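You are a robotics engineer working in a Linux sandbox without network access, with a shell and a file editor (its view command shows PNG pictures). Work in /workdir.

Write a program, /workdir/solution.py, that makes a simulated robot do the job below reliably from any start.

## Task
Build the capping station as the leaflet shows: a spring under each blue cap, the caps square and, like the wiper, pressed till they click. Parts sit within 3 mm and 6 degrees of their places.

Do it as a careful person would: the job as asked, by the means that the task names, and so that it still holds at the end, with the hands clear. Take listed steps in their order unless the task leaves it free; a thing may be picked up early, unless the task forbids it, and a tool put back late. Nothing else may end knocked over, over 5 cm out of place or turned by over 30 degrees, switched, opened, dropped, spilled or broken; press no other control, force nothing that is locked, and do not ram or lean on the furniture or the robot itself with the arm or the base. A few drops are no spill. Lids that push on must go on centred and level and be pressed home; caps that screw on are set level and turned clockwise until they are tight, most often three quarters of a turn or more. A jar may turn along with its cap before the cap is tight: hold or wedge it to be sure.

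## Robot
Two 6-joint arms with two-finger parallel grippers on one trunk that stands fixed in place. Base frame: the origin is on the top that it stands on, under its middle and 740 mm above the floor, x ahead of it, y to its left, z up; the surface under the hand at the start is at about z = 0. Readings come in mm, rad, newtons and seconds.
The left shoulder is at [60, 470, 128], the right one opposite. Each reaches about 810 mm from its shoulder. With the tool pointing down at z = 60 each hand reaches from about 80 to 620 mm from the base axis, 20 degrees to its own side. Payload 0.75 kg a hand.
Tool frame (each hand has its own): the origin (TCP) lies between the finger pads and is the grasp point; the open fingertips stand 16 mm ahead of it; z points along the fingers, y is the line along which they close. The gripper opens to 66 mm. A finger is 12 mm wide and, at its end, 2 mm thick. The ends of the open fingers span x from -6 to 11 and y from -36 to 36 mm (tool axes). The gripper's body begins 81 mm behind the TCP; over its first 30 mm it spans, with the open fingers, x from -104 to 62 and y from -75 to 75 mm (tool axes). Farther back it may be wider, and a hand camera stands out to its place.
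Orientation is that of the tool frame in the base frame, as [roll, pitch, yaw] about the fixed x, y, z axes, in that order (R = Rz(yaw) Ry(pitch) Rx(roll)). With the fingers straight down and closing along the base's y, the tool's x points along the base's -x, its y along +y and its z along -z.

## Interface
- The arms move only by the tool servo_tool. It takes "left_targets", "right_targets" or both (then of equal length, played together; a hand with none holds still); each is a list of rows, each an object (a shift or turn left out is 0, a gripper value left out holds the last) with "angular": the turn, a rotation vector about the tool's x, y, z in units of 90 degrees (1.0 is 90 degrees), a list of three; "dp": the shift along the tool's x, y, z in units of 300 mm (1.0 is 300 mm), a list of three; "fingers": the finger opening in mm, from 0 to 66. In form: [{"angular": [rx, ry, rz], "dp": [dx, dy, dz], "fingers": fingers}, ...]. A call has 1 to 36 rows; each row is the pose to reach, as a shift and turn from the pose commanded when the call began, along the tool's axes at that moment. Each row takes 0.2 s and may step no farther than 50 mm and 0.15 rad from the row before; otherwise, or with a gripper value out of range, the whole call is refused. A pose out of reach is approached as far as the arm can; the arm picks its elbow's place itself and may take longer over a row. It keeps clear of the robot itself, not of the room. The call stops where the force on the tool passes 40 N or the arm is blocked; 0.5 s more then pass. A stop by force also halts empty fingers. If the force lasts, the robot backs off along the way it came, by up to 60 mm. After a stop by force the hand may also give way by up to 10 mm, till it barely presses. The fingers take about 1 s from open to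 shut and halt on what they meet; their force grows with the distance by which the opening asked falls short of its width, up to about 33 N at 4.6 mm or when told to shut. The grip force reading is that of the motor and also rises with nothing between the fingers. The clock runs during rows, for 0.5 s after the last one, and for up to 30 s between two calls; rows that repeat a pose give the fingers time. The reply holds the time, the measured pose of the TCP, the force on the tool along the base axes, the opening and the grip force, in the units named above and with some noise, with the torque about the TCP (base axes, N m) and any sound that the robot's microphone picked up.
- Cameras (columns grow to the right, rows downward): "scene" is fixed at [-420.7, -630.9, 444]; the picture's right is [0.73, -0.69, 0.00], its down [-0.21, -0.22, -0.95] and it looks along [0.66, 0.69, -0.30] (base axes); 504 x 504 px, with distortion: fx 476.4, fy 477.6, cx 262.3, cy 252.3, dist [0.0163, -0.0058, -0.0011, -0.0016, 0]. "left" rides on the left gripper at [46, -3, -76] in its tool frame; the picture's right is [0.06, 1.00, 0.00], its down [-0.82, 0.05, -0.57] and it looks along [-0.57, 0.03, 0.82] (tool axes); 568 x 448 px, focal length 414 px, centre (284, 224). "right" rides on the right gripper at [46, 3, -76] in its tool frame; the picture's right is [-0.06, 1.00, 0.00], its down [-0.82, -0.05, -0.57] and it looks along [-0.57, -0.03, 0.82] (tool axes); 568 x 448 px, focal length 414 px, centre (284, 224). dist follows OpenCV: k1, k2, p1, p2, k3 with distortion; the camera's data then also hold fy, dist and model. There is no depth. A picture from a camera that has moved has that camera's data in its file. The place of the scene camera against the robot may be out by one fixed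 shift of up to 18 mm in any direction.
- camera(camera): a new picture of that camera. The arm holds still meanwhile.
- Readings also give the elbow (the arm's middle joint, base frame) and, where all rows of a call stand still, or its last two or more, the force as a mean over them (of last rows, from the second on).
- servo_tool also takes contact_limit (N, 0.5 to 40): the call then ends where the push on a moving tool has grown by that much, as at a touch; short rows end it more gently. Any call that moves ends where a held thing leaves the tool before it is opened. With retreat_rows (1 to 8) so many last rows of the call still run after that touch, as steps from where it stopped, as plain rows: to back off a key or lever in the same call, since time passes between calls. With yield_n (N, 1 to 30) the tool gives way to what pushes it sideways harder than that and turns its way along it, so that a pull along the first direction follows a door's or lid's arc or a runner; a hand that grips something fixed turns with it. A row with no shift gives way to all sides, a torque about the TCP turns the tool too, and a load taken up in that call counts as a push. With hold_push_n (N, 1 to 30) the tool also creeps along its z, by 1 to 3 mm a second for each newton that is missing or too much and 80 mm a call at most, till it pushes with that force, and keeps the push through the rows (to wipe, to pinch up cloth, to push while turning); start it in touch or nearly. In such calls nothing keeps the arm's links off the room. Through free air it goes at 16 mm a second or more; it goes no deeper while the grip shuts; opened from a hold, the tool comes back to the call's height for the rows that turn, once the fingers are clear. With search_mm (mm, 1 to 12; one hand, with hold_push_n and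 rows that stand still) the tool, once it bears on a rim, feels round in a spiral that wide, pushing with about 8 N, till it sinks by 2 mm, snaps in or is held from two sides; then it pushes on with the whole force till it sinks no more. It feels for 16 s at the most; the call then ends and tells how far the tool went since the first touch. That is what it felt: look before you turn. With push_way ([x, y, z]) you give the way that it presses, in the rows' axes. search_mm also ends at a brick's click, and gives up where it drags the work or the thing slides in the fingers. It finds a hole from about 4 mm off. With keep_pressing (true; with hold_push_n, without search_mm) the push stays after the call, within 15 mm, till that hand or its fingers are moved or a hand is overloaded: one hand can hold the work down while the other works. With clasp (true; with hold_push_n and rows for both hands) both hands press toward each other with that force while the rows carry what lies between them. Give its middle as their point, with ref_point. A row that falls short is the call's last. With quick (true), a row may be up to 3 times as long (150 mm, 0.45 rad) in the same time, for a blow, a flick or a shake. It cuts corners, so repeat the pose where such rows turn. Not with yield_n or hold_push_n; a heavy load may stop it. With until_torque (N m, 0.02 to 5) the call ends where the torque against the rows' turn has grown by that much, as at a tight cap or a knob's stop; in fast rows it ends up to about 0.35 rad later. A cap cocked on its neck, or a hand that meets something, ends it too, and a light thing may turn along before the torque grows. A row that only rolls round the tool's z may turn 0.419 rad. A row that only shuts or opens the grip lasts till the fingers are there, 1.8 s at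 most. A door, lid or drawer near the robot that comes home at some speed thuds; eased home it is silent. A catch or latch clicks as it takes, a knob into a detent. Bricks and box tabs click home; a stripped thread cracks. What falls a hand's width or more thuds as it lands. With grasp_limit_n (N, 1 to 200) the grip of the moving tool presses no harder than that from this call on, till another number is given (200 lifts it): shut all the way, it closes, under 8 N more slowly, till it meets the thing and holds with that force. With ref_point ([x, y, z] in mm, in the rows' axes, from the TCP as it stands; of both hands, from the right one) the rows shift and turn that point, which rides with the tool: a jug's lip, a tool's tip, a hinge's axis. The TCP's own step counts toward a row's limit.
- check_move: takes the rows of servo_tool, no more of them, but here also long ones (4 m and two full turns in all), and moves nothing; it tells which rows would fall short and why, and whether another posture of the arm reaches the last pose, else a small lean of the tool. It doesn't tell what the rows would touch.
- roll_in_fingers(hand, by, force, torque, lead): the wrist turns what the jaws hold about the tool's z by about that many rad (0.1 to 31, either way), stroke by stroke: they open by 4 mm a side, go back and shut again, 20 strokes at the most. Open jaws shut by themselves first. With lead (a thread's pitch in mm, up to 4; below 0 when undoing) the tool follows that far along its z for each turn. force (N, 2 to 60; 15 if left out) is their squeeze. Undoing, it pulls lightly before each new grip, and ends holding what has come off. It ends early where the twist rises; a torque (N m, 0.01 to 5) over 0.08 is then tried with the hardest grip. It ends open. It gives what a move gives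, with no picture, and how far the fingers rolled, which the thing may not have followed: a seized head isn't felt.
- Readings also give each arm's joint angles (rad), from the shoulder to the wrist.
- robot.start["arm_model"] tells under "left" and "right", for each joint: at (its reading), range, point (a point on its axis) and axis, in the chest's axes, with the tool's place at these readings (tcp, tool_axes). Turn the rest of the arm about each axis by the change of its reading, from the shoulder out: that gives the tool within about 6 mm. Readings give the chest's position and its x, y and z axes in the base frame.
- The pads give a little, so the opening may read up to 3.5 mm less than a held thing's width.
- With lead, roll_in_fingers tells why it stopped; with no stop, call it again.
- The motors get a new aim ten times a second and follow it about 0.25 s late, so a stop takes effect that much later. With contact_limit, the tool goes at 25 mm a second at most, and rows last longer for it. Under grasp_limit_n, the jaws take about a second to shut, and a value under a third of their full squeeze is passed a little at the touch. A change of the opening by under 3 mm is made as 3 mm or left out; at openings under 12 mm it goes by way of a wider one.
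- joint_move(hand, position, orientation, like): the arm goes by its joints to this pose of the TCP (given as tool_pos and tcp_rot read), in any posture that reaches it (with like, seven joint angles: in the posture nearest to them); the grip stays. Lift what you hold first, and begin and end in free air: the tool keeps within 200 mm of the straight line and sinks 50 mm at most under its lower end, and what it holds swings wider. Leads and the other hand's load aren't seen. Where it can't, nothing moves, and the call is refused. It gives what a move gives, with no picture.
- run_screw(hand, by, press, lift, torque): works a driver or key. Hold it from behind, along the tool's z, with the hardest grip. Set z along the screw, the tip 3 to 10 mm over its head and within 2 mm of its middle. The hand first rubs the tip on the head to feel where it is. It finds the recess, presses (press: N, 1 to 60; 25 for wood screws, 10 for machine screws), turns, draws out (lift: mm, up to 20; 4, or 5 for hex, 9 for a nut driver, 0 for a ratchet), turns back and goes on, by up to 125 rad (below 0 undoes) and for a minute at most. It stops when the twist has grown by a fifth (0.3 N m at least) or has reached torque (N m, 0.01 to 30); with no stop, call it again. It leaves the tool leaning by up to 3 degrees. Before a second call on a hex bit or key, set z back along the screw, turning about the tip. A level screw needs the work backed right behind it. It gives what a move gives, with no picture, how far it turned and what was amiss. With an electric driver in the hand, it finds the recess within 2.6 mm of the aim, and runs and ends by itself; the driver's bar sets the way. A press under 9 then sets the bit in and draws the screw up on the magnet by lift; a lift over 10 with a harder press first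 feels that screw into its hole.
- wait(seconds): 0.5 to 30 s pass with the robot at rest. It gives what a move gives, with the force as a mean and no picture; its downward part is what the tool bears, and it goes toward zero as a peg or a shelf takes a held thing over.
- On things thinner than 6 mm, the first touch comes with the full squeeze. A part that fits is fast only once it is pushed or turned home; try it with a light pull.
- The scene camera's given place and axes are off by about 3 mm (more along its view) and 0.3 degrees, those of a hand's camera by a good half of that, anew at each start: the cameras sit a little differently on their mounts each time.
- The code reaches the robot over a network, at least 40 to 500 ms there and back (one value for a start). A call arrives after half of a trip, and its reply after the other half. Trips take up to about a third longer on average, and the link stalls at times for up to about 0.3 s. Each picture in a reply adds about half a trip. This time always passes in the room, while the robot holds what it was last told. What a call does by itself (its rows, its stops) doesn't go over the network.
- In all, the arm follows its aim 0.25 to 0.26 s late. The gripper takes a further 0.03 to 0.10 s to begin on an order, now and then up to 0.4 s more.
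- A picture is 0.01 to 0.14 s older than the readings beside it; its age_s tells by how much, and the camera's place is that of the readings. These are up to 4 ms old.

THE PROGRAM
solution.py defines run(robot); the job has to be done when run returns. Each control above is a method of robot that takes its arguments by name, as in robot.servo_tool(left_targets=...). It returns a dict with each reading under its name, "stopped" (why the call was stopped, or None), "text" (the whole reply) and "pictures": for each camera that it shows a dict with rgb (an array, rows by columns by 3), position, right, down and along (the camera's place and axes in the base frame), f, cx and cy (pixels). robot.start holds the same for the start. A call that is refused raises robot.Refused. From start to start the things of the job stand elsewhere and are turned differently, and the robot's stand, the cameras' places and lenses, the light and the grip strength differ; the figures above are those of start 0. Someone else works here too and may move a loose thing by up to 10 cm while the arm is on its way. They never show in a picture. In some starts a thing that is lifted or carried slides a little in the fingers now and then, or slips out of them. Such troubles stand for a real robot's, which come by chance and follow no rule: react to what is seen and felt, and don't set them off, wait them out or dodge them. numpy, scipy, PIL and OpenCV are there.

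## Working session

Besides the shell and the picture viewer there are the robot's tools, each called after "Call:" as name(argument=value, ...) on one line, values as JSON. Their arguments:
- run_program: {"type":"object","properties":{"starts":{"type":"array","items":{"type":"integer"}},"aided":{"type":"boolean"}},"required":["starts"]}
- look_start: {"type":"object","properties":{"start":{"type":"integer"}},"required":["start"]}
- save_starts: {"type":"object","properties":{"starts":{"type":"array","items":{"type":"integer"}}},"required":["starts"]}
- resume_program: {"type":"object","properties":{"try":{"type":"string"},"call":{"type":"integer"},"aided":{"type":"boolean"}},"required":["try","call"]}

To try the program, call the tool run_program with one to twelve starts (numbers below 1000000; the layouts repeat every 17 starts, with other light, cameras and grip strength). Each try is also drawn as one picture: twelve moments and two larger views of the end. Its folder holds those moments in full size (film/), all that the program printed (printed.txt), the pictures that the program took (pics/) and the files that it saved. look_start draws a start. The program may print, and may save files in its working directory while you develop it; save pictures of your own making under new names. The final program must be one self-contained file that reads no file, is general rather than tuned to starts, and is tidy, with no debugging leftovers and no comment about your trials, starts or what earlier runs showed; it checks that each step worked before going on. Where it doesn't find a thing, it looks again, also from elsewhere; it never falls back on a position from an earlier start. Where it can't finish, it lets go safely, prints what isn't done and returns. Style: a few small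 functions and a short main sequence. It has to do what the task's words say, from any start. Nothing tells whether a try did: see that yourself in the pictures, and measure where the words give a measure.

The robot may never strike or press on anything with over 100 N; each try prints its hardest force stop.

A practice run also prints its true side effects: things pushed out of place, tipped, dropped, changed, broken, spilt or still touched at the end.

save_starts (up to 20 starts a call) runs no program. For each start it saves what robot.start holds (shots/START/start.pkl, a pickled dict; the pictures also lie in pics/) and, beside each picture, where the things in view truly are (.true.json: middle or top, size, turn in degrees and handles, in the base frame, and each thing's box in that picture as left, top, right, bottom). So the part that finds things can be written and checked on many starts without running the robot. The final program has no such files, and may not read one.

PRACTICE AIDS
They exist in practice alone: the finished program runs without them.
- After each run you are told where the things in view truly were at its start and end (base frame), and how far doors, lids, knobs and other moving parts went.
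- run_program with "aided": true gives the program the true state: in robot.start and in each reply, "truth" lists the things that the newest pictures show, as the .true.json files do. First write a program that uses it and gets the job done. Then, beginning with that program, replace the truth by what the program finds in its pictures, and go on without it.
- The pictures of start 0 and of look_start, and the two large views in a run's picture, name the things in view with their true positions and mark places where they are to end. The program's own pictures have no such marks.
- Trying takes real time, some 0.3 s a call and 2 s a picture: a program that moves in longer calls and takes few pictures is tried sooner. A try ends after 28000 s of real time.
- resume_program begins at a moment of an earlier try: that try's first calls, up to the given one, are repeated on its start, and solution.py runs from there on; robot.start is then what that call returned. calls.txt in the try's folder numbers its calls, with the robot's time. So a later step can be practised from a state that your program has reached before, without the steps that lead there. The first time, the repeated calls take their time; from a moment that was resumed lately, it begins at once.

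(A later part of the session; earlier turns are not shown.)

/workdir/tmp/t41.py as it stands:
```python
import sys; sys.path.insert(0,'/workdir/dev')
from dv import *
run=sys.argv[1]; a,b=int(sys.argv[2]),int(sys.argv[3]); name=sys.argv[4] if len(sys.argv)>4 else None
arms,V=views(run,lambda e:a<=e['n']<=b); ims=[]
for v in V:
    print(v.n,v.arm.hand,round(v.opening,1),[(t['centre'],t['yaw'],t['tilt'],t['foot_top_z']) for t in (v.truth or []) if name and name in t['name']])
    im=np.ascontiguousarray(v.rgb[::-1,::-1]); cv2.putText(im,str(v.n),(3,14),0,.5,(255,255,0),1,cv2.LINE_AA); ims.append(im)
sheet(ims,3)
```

```bash
cd /workdir; cat src/*.py | sed -n 1030,1440p
```

```text
# ---------------------------------------------------------------- looking round

# Survey poses: swing toward the middle (degrees), distance from the shoulder, height, tilt (degrees).
SURVEY = [(0, 250, 265, 27), (15, 330, 225, 5), (30, 250, 265, 27), (45, 420, 225, 5),
          (72, 420, 225, 5), (90, 250, 265, 27), (60, 250, 265, 27)]
# Looks at the plate: how far along it toward the arm, heading from the arm's own, tilt (both in degrees), distance.
PLATE_LOOKS = [(40, 0, 0, 190), (-40, 0, -20, 170), (0, 80, 0, 170), (0, 155, 10, 200),
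               (50, 40, 25, 170), (0, -80, 0, 170), (0, -155, 10, 200), (-40, -30, -10, 230)]
# Looks round a spot (heading, tilt, distance), and close looks at it in the order of their preference (tilt, heading).
NEAR_LOOKS = [(0, 0, 260), (90, 0, 240), (-90, 0, 240), (0, 30, 300), (160, 0, 240)]
CLOSE_LOOKS = list(itertools.product((0, -20, 45, 20), (0, 90, -90, 170, 45, -45, 135, -135)))


class Cell:
    """The two arms, and what they know of the room."""

    def __init__(self, robot):
        self.arms = [Arm(robot, "left"), Arm(robot, "right")]
        self.room, self.calibration, self.lost_at, self.mishaps = Room(self.arms), None, None, 0

    def move(self, arm, goal, opening=None):
        """Takes the arm to these joint positions, once the other arm is out of the way."""
        for other in self.arms:
            if other is not arm and other.side * other.now[1, 3] < 400:
                other.follow(self.room.route(other, READY, other.opening))
        arm.follow(self.room.route(arm, goal, arm.opening if opening is None else opening), opening,
                   20 if arm.held else 40)

    def sweep(self, arm, extra_swing=0):
        """Pictures of the arm's half of the table from high above."""
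        for swing, out, height, tilt in SURVEY:
            tool = (pose(arm.shoulder * (1, 1, 0), (0, 0, -arm.side * deg(swing + extra_swing)))
                    @ pose((out, 0, height), (0, deg(tilt), 0)) @ DOWN)
            self.move(arm, arm.solve(tool), 66)
            yield arm.look()

    def sight_plate(self, views):
        """Adds the views that show enough of the plate to the calibration."""
        for view in views:
            guess, _ = locate(PLATE, [self.calibration.plate], [view], 50, (4, 4, 4, 0.02, 0.02, 0.02))
            found, match = fit(PLATE, guess, [view], (9, 9, 9, 0.05, 0.05, 0.05), (6, 3))
            if match > SURE and len(visible_edges(view, PLATE, found, ())[0]) > 250:
                self.calibration.add(sighted(view, found, match))
        self.room.plate = Thing(PLATE, self.calibration.plate)

    def first_look(self, arm):
        """Sweeps the table till the plate is seen, and calibrates the arm roughly on it."""
        for extra_swing in (0, 14, -8):
            views = list(self.sweep(arm, extra_swing + 2 * (self.mishaps % 4)))
            arm.tint = np.median(np.vstack([view.table_tint() for view in views]), axis=0) - TABLE_COLOUR
            fit_mount(arm, views)
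            sightings = sorted(map(find_plate, views), key=lambda sighting: -sighting.match)
            for sighting in sightings:
                if sighting.match > SURE:
                    self.calibration.add(sighting)
            if self.calibration.count(arm):
                self.sight_plate([sighting.view for sighting in sightings if sighting.match <= SURE])
                return views
        raise Stuck("the base plate was not found")

    def looks(self, arm, poses):
        """Pictures of spots, each from a heading beside the arm's own, a tilt (both in degrees) and a distance."""
        for spot, heading, tilt, distance in poses:
            dx, dy, _ = spot - arm.shoulder
            goal = arm.solve(gaze(spot, np.arctan2(dy, dx) + deg(heading), deg(tilt), distance))
            if reachable(goal) and self.room.clearance(arm, goal, 66) > 20:
                try:
                    self.move(arm, goal, 66)
                except Trouble:
                    continue
                yield arm.look()

    def plate_looks(self, arm):
        plate = self.room.plate.pose
        return self.looks(arm, [(apply(plate, (0, y * arm.side, 10)), *rest) for y, *rest in PLATE_LOOKS])

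    def survey(self):
        """Maps the room, calibrates both arms on the plate, and gives all the views taken."""
        self.calibration = Calibration(self.arms)
        views = [view for arm in self.arms for view in self.first_look(arm)]
        self.room.enclose(find_sides(views), find_leaflet(views, self.room.plate.pose))
        for arm in self.arms:
            for view in self.plate_looks(arm):
                self.sight_plate([view])
                views.append(view)
            if self.calibration.count(arm) < 5:
                raise Trouble(f"the {arm.hand} arm's sightings of the plate do not agree")
        self.lost_at = self.room.plate.middle
        return views

    def nearest_first(self, spot):
        return sorted(self.arms, key=lambda arm: norm(spot - arm.shoulder))

    def views_round(self, spot):
        """Pictures of the surroundings of a spot, and then of everything."""
        arms = self.nearest_first(spot)
        yield from self.looks(arms[0], [(spot * (1, 1, 0), *rest) for rest in NEAR_LOOKS])
        for extra_swing, arm in itertools.product((0, 12), arms):
            yield from self.plate_looks(arm)
            yield from self.sweep(arm, extra_swing)

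    def close_views(self, spot, size):
        """Up to four close pictures of a thing of this size, from different sides."""
        poses = [(spot, heading + 20 * (self.mishaps % 4), tilt, 135 + 0.7 * size) for tilt, heading in CLOSE_LOOKS]
        return itertools.islice((view for arm in self.nearest_first(spot) for view in self.looks(arm, poses)), 4)

    def inspect(self, hint):
        """Looks closely at a hint, and notes the part that is there, if any."""
        if part := identify(hint, self.close_views(hint.spot, hint.size), self.room):
            self.room.parts.append(part)
        print("    found", bool(part), "at", hint.spot)

    def look_for(self, kind, count, views):
        """Follows up the hints in the views till so many loose parts of the kind are known. Tells whether they are."""
        def enough():
            return sum(part.kind is kind for part in self.room.parts) >= count

        views, examined = iter(views), []
        while not enough() and (view := next(views, None)):
            for hint in hints(view, self.room, [kind.colour]):
                if not enough() and all(norm(hint.spot - spot) > 12 for spot in examined):
                    examined.append(hint.spot)
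                    self.inspect(hint)
        return enough()

    def forget(self, part):
        """Notes that a part is no longer where it was thought to be."""
        self.room.parts.remove(part)
        self.lost_at = part.middle


# ---------------------------------------------------------------- taking parts and putting them down

PINCH = np.array([3.3, 0, 12.0])  # where the fingers bear on a part, in the tool frame
FINGERTIP = np.array([(8.5, 0, 17.3), (-2, 0, 17.3), (11, 0, 5), (-6, 0, 5)])
RELEASE = 7                       # by how much the fingers open to let go
CARRY = 45                        # the height at which a load clears all loose parts
LEANS = 33, -45                   # tilts of a grasp from which the hand can stand up what lies on its side
# Ways to fit the fingers into a tight place: aside, higher, and less widely opened.
NUDGES = list(itertools.product((0, 3, -3), (0, 2.5), (18, 11, 6)))
AXES = dict(x=0, y=1, z=2)
Grasp = collections.namedtuple("Grasp", "cost arm part grip width opening")
Rest = collections.namedtuple("Rest", "cost tool")


def pinching(point, heading, tilt, slope=0.0):
    """The tool pose that pinches this point, tilted about the line along which the fingers close, which may slope."""
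    return pose(point, (0, 0, heading)) @ about_x(slope) @ about_y(tilt) @ DOWN @ pose(-PINCH)


def above(tool, height):
    """The tool pose, raised if need be till the fingertips are at this height."""
    return shift(z=max(0, height - apply(tool, FINGERTIP)[:, 2].min())) @ tool


def at_pinch(move):
    """The twist about the pinch that makes a move in the tool frame."""
    return twist(pose(-PINCH) @ move @ pose(PINCH))


def slid(grip, move):
    """A grip changed by a twist about the pinch."""
    return pose(PINCH) @ untwist(move) @ pose(-PINCH) @ grip


def strain(arm, *tools):
    """How awkward the poses are for the arm: infinite where one is out of reach."""
    joints = np.array([arm.solve(tool) for tool in tools])
    if not reachable(joints):
        return np.inf
    room = np.minimum(joints - JOINT_LOW, JOINT_HIGH - joints).min(0)
    return 10 * np.maximum(0.25 - room, 0).sum() + 2 * max(1.1 - joints[0, 2], 0) + 0.1 * abs(joints[0, 5])


def cheapest(options, count=1):
    return sorted((option for option in options if option.cost < np.inf), key=lambda option: option.cost)[:count]


class Hands(Cell):
    """Picks, carries and sets down."""

    def __init__(self, robot):
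        super().__init__(robot)
        self.strays = []  # spots beside parts that have been inspected once
        self.taken = []   # tool poses of the grasps tried so far, so that one that fails is not chosen for ever

    def gap(self, arm, tools, openings, part):
        """The least clearance of the hand at these poses."""
        least = np.inf
        for tool, opening in itertools.product(tools, openings):
            if least > 0:
                least = min(least, self.room.clearance(arm, arm.solve(tool), opening, but=part))
        return least

    def grasps(self, arm, part, tilts):
        """The ways in which the hand can take the part as it lies."""
        kind, tried, floor = part.kind, [], apply(part.pose, part.shape.corners)[:, 2].min()
        for turn, (axis, width), sign, tilt in itertools.product(kind.turns, kind.widths.items(), (1, -1), tilts):
            dx, dy, dz = sign * (part.pose @ turn)[:3, AXES[axis]]
            middle = apply(part.pose, part.shape.middle if axis == "z" else (0, 0, kind.height))
            lowest = above(pinching(middle, np.arctan2(-dx, dy), deg(tilt), np.arcsin(dz.clip(-1, 1))), floor + 1.5)
            if abs(dz) > 0.6 or any(abs(lowest - other).max() < 0.02 for other in tried):
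                continue
            tried.append(lowest)
            repeats = sum((abs(twist(inv(lowest) @ other)) < (5, 5, 5, 0.2, 0.2, 0.3)).all() for other in self.taken)
            cost = strain(arm, lowest, lowest @ shift(z=-45), shift(z=CARRY) @ lowest)
            cost += abs(tilt) / 15 + 12 * abs(dz) + 2 * repeats
            for aside, higher, spare in NUDGES if cost < np.inf else ():
                tool = shift(z=higher) @ lowest @ shift(aside)
                gap = self.gap(arm, [tool @ shift(z=-back) for back in (0, 15, 45)], [width + spare], part)
                if gap < -12:
                    break
                if gap > 0.8 and width + spare <= 66:
                    cost += abs(aside) + higher + (18 - spare) / 4 + 2 / gap
                    yield Grasp(cost, arm, part, inv(tool) @ part.pose, width, width + spare)
                    break

    def placing(self, grasp, tool):
        """What it costs to come down to this pose, let go and leave upward."""
        way = [shift(z=up) @ tool for up in (1.5, 12, CARRY)]
        cost = strain(grasp.arm, *way)
        if cost < np.inf:
            gap = self.gap(grasp.arm, way, [grasp.width, grasp.width + RELEASE], grasp.part)
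            cost += 3 / gap if gap > 0.5 else np.inf
        return Rest(cost, tool)

    def see(self, arm, part):
        """Looks at a part that should lie under the hand, notes its pose, and makes sure of its surroundings."""
        view, up = arm.look(), abs(part.pose[2, :3])
        found, match = locate(part.shape, [part.pose], [view], 25, np.r_[3 - 2.3 * up, 0.005 + 0.1 * up],
                              self.room.near(part.middle, 100, but=part))
        print("    see", part.kind.name, round(match, 2), twist(inv(part.pose) @ found) * (1, 1, 1, 57, 57, 57))
        gone = match < 0.45 or norm((found - part.pose)[:3, 3]) > 10
        if not gone:
            part.pose = found
        strays = [hint for hint in hints(view, self.room, {loose.kind.colour for loose in self.room.parts})
                  if part.distance(hint.spot)[0] < 30 + hint.size / 2
                  and all(norm(hint.spot - spot) > 12 for spot in self.strays)]
        if gone or strays:
            print("    strays", strays)
            for other in self.room.parts[:]:
                if other is part or any(hint.colour is other.kind.colour and other.distance(hint.spot)[0] < hint.size
                                        for hint in strays):
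                    self.room.parts.remove(other)
            self.lost_at = part.middle
            for hint in strays:
                self.strays.append(hint.spot)
                self.inspect(hint)
            raise Trouble(f"the {part.kind.name} or something beside it has moved")

    def pick(self, grasp):
        arm, part = grasp.arm, grasp.part
        back = shift(z=apply(grasp.grip, part.shape.corners)[:, 2].min() - FINGERTIP[0, 2] - 6)
        tool = part.pose @ inv(grasp.grip)
        self.taken.append(tool)
        self.move(arm, arm.solve(tool @ shift(z=-20) @ back), grasp.opening)
        for attempt in range(3):
            self.see(arm, part)
            tool = part.pose @ inv(grasp.grip)
            if attempt and norm((tool @ back - arm.now)[:3, 3]) < 2.2:
                break
            arm.settle(tool @ back, tool, PINCH, 1.0)
        arm.reach(tool, PINCH)
        arm.held, part.grip = grasp, grasp.grip
        arm.fingers(0, part.kind.squeeze)
        miss = at_pinch(inv(arm.now) @ tool)
        part.grip = slid(grasp.grip, miss * (1, 0, 1, 0, 1, part.kind.round))
        print("    at grasp", miss * (1, 1, 1, 57, 57, 57), "opening", arm.opening)
        if not -(7 if part.kind is PAD else 3.5) < arm.opening - grasp.width < 2:
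            self.let_go(arm)
            self.forget(part)
            raise Trouble(f"the fingers missed the {part.kind.name}")
        arm.rise(CARRY)

    def regard(self, view):
        """Notes how the held part sits in the fingers. Tells whether that is about as it was."""
        part, others = view.arm.held.part, [self.room.plate]
        part.pose = view.tool @ part.grip
        if part.kind.colour is STEEL:  # from so near, one coil passes for the next
            return True

        def unmoved(place):
            change = at_pinch(inv(view.tool) @ place @ inv(part.grip))
            return norm(change[:3]) < 2.5 and norm(change[3:]) < 0.07

        shape = part.squeezed(view.opening)
        spread = np.r_[0.8 + 0.4 * abs(part.grip[2, :3]), 0.02 + 0.03 * abs(part.grip[1, :3])]
        slides = [view.tool @ slid(part.grip, (0, 0, drop, 0, swing, 0))
                  for drop in range(-8, 9, 2) for swing in np.arange(-0.5, 0.51, 0.05)]
        fits = [fit(shape, guess, [view], spread, (5, 3), others)
                for guess in [part.pose] + search(shape, slides, view, 32, others, 6)]
        found, _ = max(fits, key=lambda fitted: match_of(fitted) + 0.08 * unmoved(fitted[0]))
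        print("    in hand", round(_, 2), at_pinch(inv(view.tool) @ found @ inv(part.grip)) * (1, 1, 1, 57, 57, 57), round(fits[0][1], 2), view.opening)
        steady, part.pose, part.grip = unmoved(found), found, inv(view.tool) @ found
        return steady

    def hover(self, arm, options, height):
        """Takes the held part over the cheapest place that suits its grip. Gives the view there, and the place."""
        for _ in range(3):
            rests = cheapest(options(arm.held, arm.held.part.grip))
            if not rests:
                break
            self.move(arm, arm.solve(shift(z=height) @ rests[0].tool))
            view = arm.look()
            if self.regard(view):
                return view, rests[0].tool
        raise Trouble(f"the {arm.held.part.kind.name} cannot be put down as it is held")

    def let_go(self, arm):
        grasp = arm.held
        arm.relax()
        grasp.part.pose, arm.held = arm.now @ grasp.part.grip, None
        arm.fingers(min(max(grasp.width, arm.opening) + RELEASE, 66))
        arm.rise(42)

    def free_spots(self, part):
        """Places on the table with room for the part and the fingers, those best for both arms first."""
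        spots = np.array([(x, y, 5.0) for x in range(60, 460, 15) for y in range(-330, 331, 15)])
        gaps = np.min([thing.distance(spots) for thing in self.room.things(but=part)], axis=0)
        spare = gaps - norm(part.shape.size) / 2
        far = np.max([norm(spots - arm.shoulder, axis=1) for arm in self.arms], axis=0)
        costs = np.maximum(far - 520, 0) / 25 + np.maximum(45 - spare, 0) / 8
        chosen = []
        for k in np.argsort(costs):
            if spare[k] > 12 and len(chosen) < 8 and all(norm(spots[k] - spot) > 40 for _, spot in chosen):
                chosen.append((costs[k], spots[k]))
        return chosen

    def rests(self, grasp, grip, spots):
        """The ways to put the part down on a free spot, first those in which it is nearest to upright."""
        found, shape = [], grasp.part.shape
        for axis, sign in itertools.product(range(3), (1, -1)):
            ux, uy, uz = sign * grip[:3, axis]
            tilt, toppled = np.arctan2(ux, -uz), grasp.part.kind.quarter_turns(axis, sign)
            if abs(uy) > 0.5 or abs(tilt) > deg(65):
                continue
            for (cost, spot), heading, ease in itertools.product(spots, np.arange(12) * np.pi / 6, (0, 8, 16)):
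                tool = pinching(spot, heading, tilt - np.sign(tilt) * deg(ease))
                tool = pose((spot - apply(tool @ grip, shape.middle)) * (1, 1, 0)) @ tool
                tool = above(shift(z=-apply(tool @ grip, shape.corners)[:, 2].min()) @ tool, 0.5)
                drop = apply(tool @ grip, shape.corners)[:, 2].min()
                found.append(Rest(cost + 30 * toppled + ease / 6 + drop + strain(grasp.arm, tool), tool))
        for cost, tool in cheapest(found, None):
            cost += self.placing(grasp, tool).cost
            if cost < np.inf:
                yield Rest(cost, tool)

    def can_stand_up(self, part, place):
        """Whether the part, laid down so, is upright or leaves the hand room to stand it up."""
        part.pose = rested(part.shape, place)
        return part.kind.upright(part.pose[2, 2]) or any(
            part.kind.upright(-grasp.grip[2, 2]) for arm in self.arms for grasp in self.grasps(arm, part, LEANS))

    def put_down(self, arm, tool):
        """Lowers the held part to this pose, or till it touches, and lets go."""
        with contextlib.suppress(Trouble):
            arm.glide(shift(z=-1) @ tool, 2, contact_limit=8)
        self.let_go(arm)

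    def set_aside(self, arm):
        """Puts the held part down where it is easier to take, and has it looked at afresh."""
        part = arm.held.part

        def options(grasp, grip):
            return [Rest(cost + 10 * (not self.can_stand_up(part, tool @ grip)), tool)
                    for cost, tool in itertools.islice(self.rests(grasp, grip, self.free_spots(part)), 24)]

        self.put_down(arm, self.hover(arm, options, CARRY)[1])
        self.forget(part)

    def plan_relay(self, parts):
        """The best grasp by which to take one of the parts to a better place."""
        plans = []
        for part in parts:
            spots = self.free_spots(part)
            for arm, tilt in itertools.product(self.arms, (0, -15, 15, -30, *LEANS)):
                plans += [grasp._replace(cost=grasp.cost + rest.cost)
                          for grasp in cheapest(self.grasps(arm, part, [tilt]), 4)
                          for rest in itertools.islice(self.rests(grasp, grasp.grip, spots), 4)]
        return next(iter(cheapest(plans)), None)

    def recover(self, arm):
        """Frees the hand after a mishap."""
        with contextlib.suppress(Trouble):
            arm.relax()
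            if arm.held:
                arm.fingers(0, arm.held.part.kind.squeeze)
        if arm.held and arm.opening < 4:
            arm.held.part.pose = arm.now @ arm.held.part.grip
            self.forget(arm.held.part)
            arm.held = None
        if arm.now[2, 3] < 110:
            arm.rise(35)
        if arm.held:
            self.set_aside(arm)

    def withdraw(self, arm):
        """Lets go of anything that the hand holds, and raises the arm clear."""
        with contextlib.suppress(Trouble):
            self.recover(arm)
        with contextlib.suppress(Trouble):
            if arm.held:
                self.put_down(arm, shift(z=-apply(arm.now, arm.held.part.outline())[:, 2].min()) @ arm.now)
            self.move(arm, READY, 66)


# ---------------------------------------------------------------- building the station

class Builder(Hands):
```

```bash
cd /workdir; cat src/*.py | sed -n 1436,1610p
```

```text
# ---------------------------------------------------------------- building the station

class Builder(Hands):
    """Fits the parts to the station."""

    def __init__(self, robot):
        super().__init__(robot)
        self.to_do = list(STEPS)

    def needed(self, kind):
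        return sum(step[0] is kind for step in self.to_do)

    def get_ready(self):
        views = self.survey()
        for kind in KINDS:
            self.look_for(kind, self.needed(kind) or 1, views)
        return True

    def find_missing(self):
        for kind in KINDS:
            if not self.look_for(kind, self.needed(kind), self.views_round(self.lost_at)):
                raise Stuck(f"a {kind.name} was not found")

    def seatings(self, grasp, grip, seat):
        """The ways in which the part, held so, can go on its seat."""
        return [self.placing(grasp, self.room.plate.pose @ seat @ turn @ inv(grip)) for turn in grasp.part.kind.turns]

    def plan_seating(self, parts, seat):
        """The best grasp that takes one of the parts straight to the seat."""
        for tilts in ((0,), (-15, 15)):
            for plan in cheapest(grasp._replace(cost=grasp.cost + rest.cost)
                                 for part in parts if part.pose[2, 2] > 0.9 for arm in self.arms
                                 for grasp in cheapest(self.grasps(arm, part, tilts), 4)
                                 for rest in self.seatings(grasp, grasp.grip, seat)):
                return plan
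        return None

    def seat_in(self, view, part, seat):
        """The pose that the held part is to take, as this view shows the station."""
        station = self.room.plate
        found, match = fit(station.shape, station.pose, [view], (0.6, 0.6, 0.5, 0.002, 0.002, 0.003), (5, 3), [part])
        print("    station", round(match, 2), twist(inv(station.pose) @ found) * (1, 1, 1, 57, 57, 57))
        goal = (found if match > 0.4 else station.pose) @ seat
        turn = yaw_of(inv(goal) @ part.pose)
        return goal @ about_z(turn if part.kind.round else np.pi * round(turn / np.pi))

    def lower(self, arm, tool):
        """Lowers the held part onto its seat, stirring where it catches. Gives by how much the tool stays too high."""
        point, kind = arm.held.part.grip[:3, 3], arm.held.part.kind

        def height():
            return apply(arm.now - tool, point)[2]

        arm.settle(shift(z=kind.depth + 2.5) @ tool, tool, point, 0.55)
        for target in (*np.arange(kind.depth - 3.5, 1, -4.5), -0.5 if kind.clicks else -3):
            arm.glide(shift(z=target) @ tool, 1.2)
            print("    down", round(target, 1), apply(inv(tool @ arm.held.part.grip) @ arm.now, point), arm.push, arm.clicked)
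            for radius in (2.5, 4.5):
                if height() > 2.5 and (arm.push > 3.5 or height() > target + 3.5) and not arm.clicked:
                    arm.stir(radius)
                    print("    stir", radius, apply(inv(tool @ arm.held.part.grip) @ arm.now, point), arm.push, arm.clicked)
            if arm.clicked or arm.push > 3.5 and height() > min(target + 3, 8):
                break
        return height()

    def press_home(self, arm):
        """Presses the held part straight down, harder and harder, till it clicks; if it won't, from higher up."""
        grasp = arm.held
        for force in (14, 20, 28, None, 16, 24, 30):
            if arm.clicked:
                return
            with contextlib.suppress(Trouble):
                if force:
                    arm.press(grasp.part.grip[:3, 3], force)
                else:
                    arm.relax()
                    arm.fingers(grasp.width + 4)
                    arm.rise(3)
                    arm.fingers(0)
            print("    press", force, arm.now[:3, 3], arm.push, arm.clicked)
        if not arm.clicked:
            print(f"The {grasp.part.kind.name} was pressed down, but no click was heard.")

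    def insert(self, arm, seat):
        """Takes the held part to its seat, puts it in and lets go. Gives its intended pose."""
        part, kind = arm.held.part, arm.held.part.kind
        for _ in range(4):
            view, _ = self.hover(arm, functools.partial(self.seatings, seat=seat), kind.depth + 18)
            goal, height, arm.clicked = self.seat_in(view, part, seat), np.inf, False
            with contextlib.suppress(Trouble):
                height = self.lower(arm, goal @ inv(part.grip))
            if arm.clicked or height < 2.5 + kind.clicks and self.regard(arm.look()):
                if kind.clicks:
                    self.press_home(arm)
                self.let_go(arm)
                return goal
            arm.rise(kind.depth + 18)
        raise Trouble(f"the {kind.name} would not go on its seat")

    def seated(self, arm, part):
        """Looks, from several sides if need be, whether the part sits at its pose."""
        arm.fingers(66)
        spread = 0.9, 0.9, 2, 0.04, 0.04, 0.1
        for view in itertools.chain([arm.look()], self.close_views(part.middle, part.shape.size.max())):
            found, match = fit(part.shape, part.pose, [view], spread, (10, 6, 3), [self.room.plate])
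            off = twist(inv(part.pose) @ found)
            print("    check", round(match, 2), off * (1, 1, 1, 57, 57, 57))
            if match > 0.55 and (abs(off) < (2, 2, 2.8, 0.08, 0.08, 1 if part.kind.round else 0.08)).all():
                return True
        return False

    def in_the_way(self):
        """The loose parts that stand on the bare plate."""
        return [part for part in self.room.parts if len(self.to_do) == len(STEPS) and part.kind is not GEAR
                and apply(part.pose, part.shape.corners)[:, 2].min() > 3]

    def advance(self):
        """Takes the next part to its seat, or else a part to a better place. Tells whether one is now built in."""
        self.find_missing()
        kind, seat = self.to_do[0]
        parts = [part for part in self.room.parts if part.kind is kind]
        direct = None if self.in_the_way() else self.plan_seating(parts, seat)
        grasp = direct or self.plan_relay(self.in_the_way()) or self.plan_relay(parts)
        if not grasp:
            for part in parts:
                self.forget(part)
            raise Trouble(f"there is no way to take the {kind.name}")
        arm, part = grasp.arm, grasp.part
        print("    plan", part.kind.name, bool(direct), arm.hand, part.pose[:3, 3], grasp.width, grasp.opening, round(grasp.cost, 1), round(np.degrees(np.arccos(-(part.pose @ inv(grasp.grip))[2, 2].clip(-1, 1)))))
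        self.pick(grasp)
        if not direct:
            self.set_aside(arm)
            return False
        part.pose = self.insert(arm, seat)
        if not (self.seated(arm, part) or arm.clicked):
            self.forget(part)
            raise Trouble(f"the {kind.name} does not sit in its place")
        self.room.parts.remove(part)
        self.room.plate = joined(self.room.plate, part)
        self.to_do.pop(0)
        return True

    def persist(self, step):
        """Repeats a step till it tells of success, and frees the hands after each mishap."""
        mishap = None
        for _ in range(14):
            try:
                for arm in self.arms if mishap else ():
                    self.recover(arm)
                mishap = None
                if step():
                    return
            except (Trouble, ValueError) as trouble:  # the latter where a picture shows too little to work on
                print("Trying again:", trouble)
                mishap = trouble
                self.mishaps += 1
        raise Stuck(mishap or "too many tries")


def run(robot):
    builder = Builder(robot)
    try:
        builder.persist(builder.get_ready)
        while builder.to_do:
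            builder.persist(builder.advance)
        print("The capping station is built.")
    except Stuck as reason:
        print(f"Not finished: {reason}. Still to be fitted:", ", ".join(kind.name for kind, _ in builder.to_do))
    for arm in builder.arms:
        builder.withdraw(arm)
```

View /workdir/runs/030_start412/film.png

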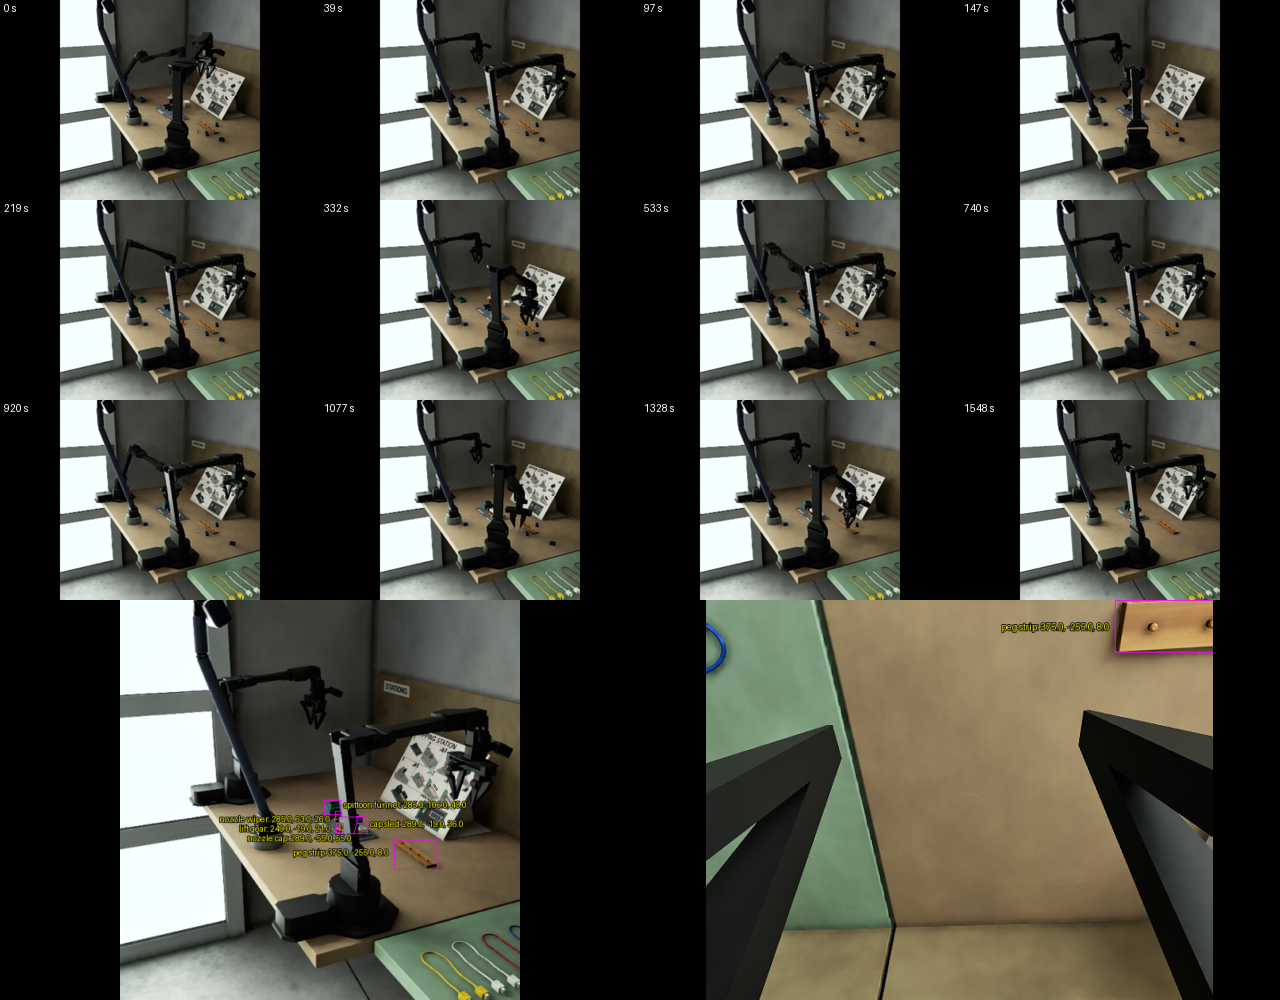

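```bash
cd /workdir; ls runs/030_start412/pics | tail -12; cat runs/030_start419/debug.txt | sed -n '/plan wiper/,$p' | head -60
```

```text
599_right.json
599_right.png
602_right.json
602_right.png
605_right.json
605_right.png
611_right.json
611_right.png
616_right.json
616_right.png
622_right.json
622_right.png
[248 666s 97]     plan wiper False left [201.75 392.03   0.3 ] 12 30 3.4 15
[250 666s 97]     see wiper 0.92 [-0.03  0.16  0.54  0.73 -0.02  0.11]
[251 684s 98]     settle [ 1.47 -0.82  1.32] [ 1.74 -4.25 -3.31 -2.15 -0.24  4.14] [-0.23  0.87  0.08 -0.63  2.3   0.36]
[252 686s 98]     settle [-0.1  -1.08  0.25] [-7.09 -3.64  1.13  0.98 -2.79 -4.45] [-0.92  2.57  1.41  0.23  2.4  -1.3 ]
[253 686s 98]     see wiper 0.88 [ 0.21  0.28  0.06  0.56 -0.05  0.05]
[256 693s 98]     at grasp [ 0.28  0.47  0.55 -0.19  0.04 -0.04] opening 11.0
[260 693s 99]     in hand 0.93 [-0.12 -0.04  0.47  1.5   0.41  0.32] 0.93 11.0
[271 693s 101]     inspected wiper 0.92 [120.4   76.97  16.25] [-0.  0.  1.] 2
[271 693s 101]     found True at [121.61  75.25  10.  ]
[271 693s 101]     plan wiper True left [120.4   76.97   0.3 ] 40 58 1.0 0
[273 693s 102]     see wiper 0.89 [-0.21 -0.47 -0.9   0.01  0.04  0.1 ]
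[273 693s 102]     strays [Hint(colour=((-0.08, -0.14, 0.12), (0.1, 0.04, 9)), spot=array([ 70.02, 118.62,  10.  ]), size=58.63056182861328)]
[277 693s 103]     found False at [ 70.02 118.62  10.  ]
[277 693s 103] Trying again: the wiper or something beside it has moved
[286 693s 105]     inspected wiper 0.84 [120.84  76.78  16.25] [-0.  0.  1.] 2
[286 693s 105]     found True at [121.34  75.29  10.  ]
[286 693s 105]     plan wiper True left [120.84  76.78   0.3 ] 40 58 3.0 0
[288 693s 105]     see wiper 0.83 [ 0.13 -0.51 -0.98 -0.01  0.04 -0.1 ]
[289 770s 106]     settle [-0.57  0.23 -1.11] [-1.95  1.67  1.72  1.33 -2.05 -5.12] [-0.92  2.57  1.41  0.23  2.4  -1.3 ]
[290 770s 106]     see wiper 0.95 [-0.15  0.39 -0.15  0.13  0.02  0.05]
[290 770s 107]     strays [Hint(colour=((-0.08, -0.14, 0.12), (0.1, 0.04, 9)), spot=array([ 68.81, 106.45,  10.  ]), size=55.788028717041016)]
[294 770s 107]     found False at [ 68.81 106.45  10.  ]
[294 770s 107] Trying again: the wiper or something beside it has moved
[303 770s 109]     inspected wiper 0.94 [120.89  77.05  16.25] [-0. -0.  1.] 2
[303 770s 109]     found True at [121.33  75.47  10.  ]
[303 770s 110]     plan wiper True left [120.89  77.05   0.3 ] 12 30 4.6 0
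[305 770s 110]     see wiper 0.95 [0.25 0.63 0.17 0.99 0.04 0.02]
[306 815s 110]     settle [ 0.67  0.84 -1.01] [ 2.13  1.34  1.83 -0.21 -0.19  0.78] [-0.92  2.57  1.41  0.23  2.4  -1.3 ]
[307 818s 110]     settle [ 0.89 -0.45 -0.6 ] [ 0.73  5.45 -6.    2.85  5.18 -3.23] [-1.77  2.03  0.68  0.31  2.47 -1.61]
[308 818s 111]     see wiper 0.96 [-0.21  0.32  0.08  0.81  0.06 -0.07]
[311 825s 111]     at grasp [-1.73  0.05 -1.74 -0.06 -0.66  0.04] opening 11.0
[312 829s 111] Trying again: the wiper cannot be put down as it is held
[317 829s 112]     in hand 0.85 [ 0.17 -0.14  0.12  1.06 -0.09  0.05] 0.84 11.0
[328 829s 114]     inspected wiper 0.88 [118.79  75.97  16.25] [-0. -0.  1.] 2
[328 829s 114]     found True at [119.47  74.1   10.  ]
[328 829s 114]     plan wiper True left [118.79  75.97   0.3 ] 40 58 5.0 0
[330 829s 115]     see wiper 0.9 [-0.02 -0.42 -0.99 -0.    0.03  0.16]
[331 865s 115]     settle [-0.35 -0.1  -0.2 ] [-1.22  0.41  0.14  0.67 -0.62 -0.38] [-1.77  2.03  0.68  0.31  2.47 -1.61]
[332 865s 115]     see wiper 0.97 [-0.02  0.04 -0.43  0.13  0.05 -0.02]
[335 873s 116]     at grasp [-0.14 -0.12 -1.06  0.16  0.17 -0.08] opening 39.0
[339 873s 117]     in hand 0.88 [-0.14  0.1   0.17 -0.18  0.04 -0.21] 0.88 39.0
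[339 873s 117]     station 0.77 [ 0.27  0.13  0.06  0.18  0.08 -0.07]
[340 890s 117]     settle [-0.32  0.64 -1.07] [-1.12 -0.17  4.18  2.62 -3.13 -1.08] [-1.77  2.03  0.68  0.31  2.47 -1.61]
[341 892s 117]     settle [ 0.07  0.98 -2.48] [ 0.8   5.84 -0.82  0.73  2.14  5.45] [-1.32  2.1  -1.   -0.74  3.73 -1.18]
[342 895s 117]     settle [-0.21 -0.63 -0.07] [-2.07  0.53 -0.64  2.3  -1.27 -2.95] [-1.64 -0.24 -0.67 -1.03  2.87 -3.36]
[343 897s 117]     down 5.5 [-0.53 -0.53  6.51] 1.4 False
[344 899s 117]     down -0.5 [-0.37 -0.86 -0.59] 2.6 False
[345 899s 118]     in hand 0.98 [-0.09 -0.07 -0.45 -0.02 -1.33  0.01] 0.97 39.0
[346 903s 118]     press 14 [284.78  57.61  37.4 ] -4.2 True
[351 903s 118]     check 0.8 [-0.51 -0.7  -0.47 -0.51  0.18 -0.37]
[351 903s 118]     plan sled True left [389.83 259.78   0.  ] 40 58 2.2 0
[353 903s 118]     see sled 0.9 [-0.03  0.2   0.22  0.08  0.11 -0.04]
[354 916s 119]     settle [ 0.05 -0.77  0.43] [-2.58 -1.86  1.13  2.17 -3.39 -7.63] [-1.64 -0.24 -0.67 -1.03  2.87 -3.36]
[355 916s 119]     see sled 0.89 [ 0.27 -0.56  0.18 -0.22 -0.09  0.02]
[358 925s 119]     at grasp [ 0.36  1.32 -0.19 -0.62 -0.27  0.21] opening 39.0
[361 925s 121]     in hand 0.92 [ 0.59 -0.03  0.81 -0.2   0.12  0.11] 0.92 39.0
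[361 925s 121]     station 0.88 [ 0.19  0.   -0.03  0.02  0.05  0.07]
[362 940s 121]     settle [-1.03  0.53 -2.58] [-1.01  0.65  7.57 -0.67 -5.32 -4.32] [-1.64 -0.24 -0.67 -1.03  2.87 -3.36]
[363 943s 121]     settle [-1.02 -0.19 -2.06] [-2.38  6.87 -5.54  1.36  5.06 -4.27] [-1.24 -0.5  -3.7  -0.76  5.   -1.63]
[364 946s 121]     settle [-0.69  0.3  -0.46] [-1.81  3.77 -5.26  2.26  7.39 -3.88] [-0.28 -3.24 -1.48 -1.31  2.97  0.08]
```

View /workdir/runs/030_start412/pics/622_right.png

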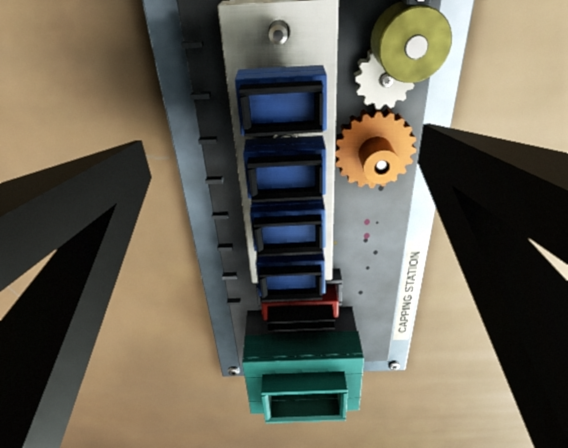

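```bash
cd /workdir; export OMP_NUM_THREADS=1 OPENBLAS_NUM_THREADS=1; python tmp/t41.py 030_start419 270 312; ls -la tmp/a.png
```

```text
270 left 66.0 []
272 left 58.0 []
274 left 66.0 []
276 left 66.0 []
281 left 66.0 []
283 left 66.0 []
285 left 66.0 []
287 left 58.0 []
289 left 58.0 []
291 left 66.0 []
293 left 66.0 []
298 left 66.0 []
300 left 66.0 []
302 left 66.0 []
304 left 30.0 []
307 left 30.0 []
-rw-r--r-- 1 agent agent 5256804 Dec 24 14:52 tmp/a.png
```

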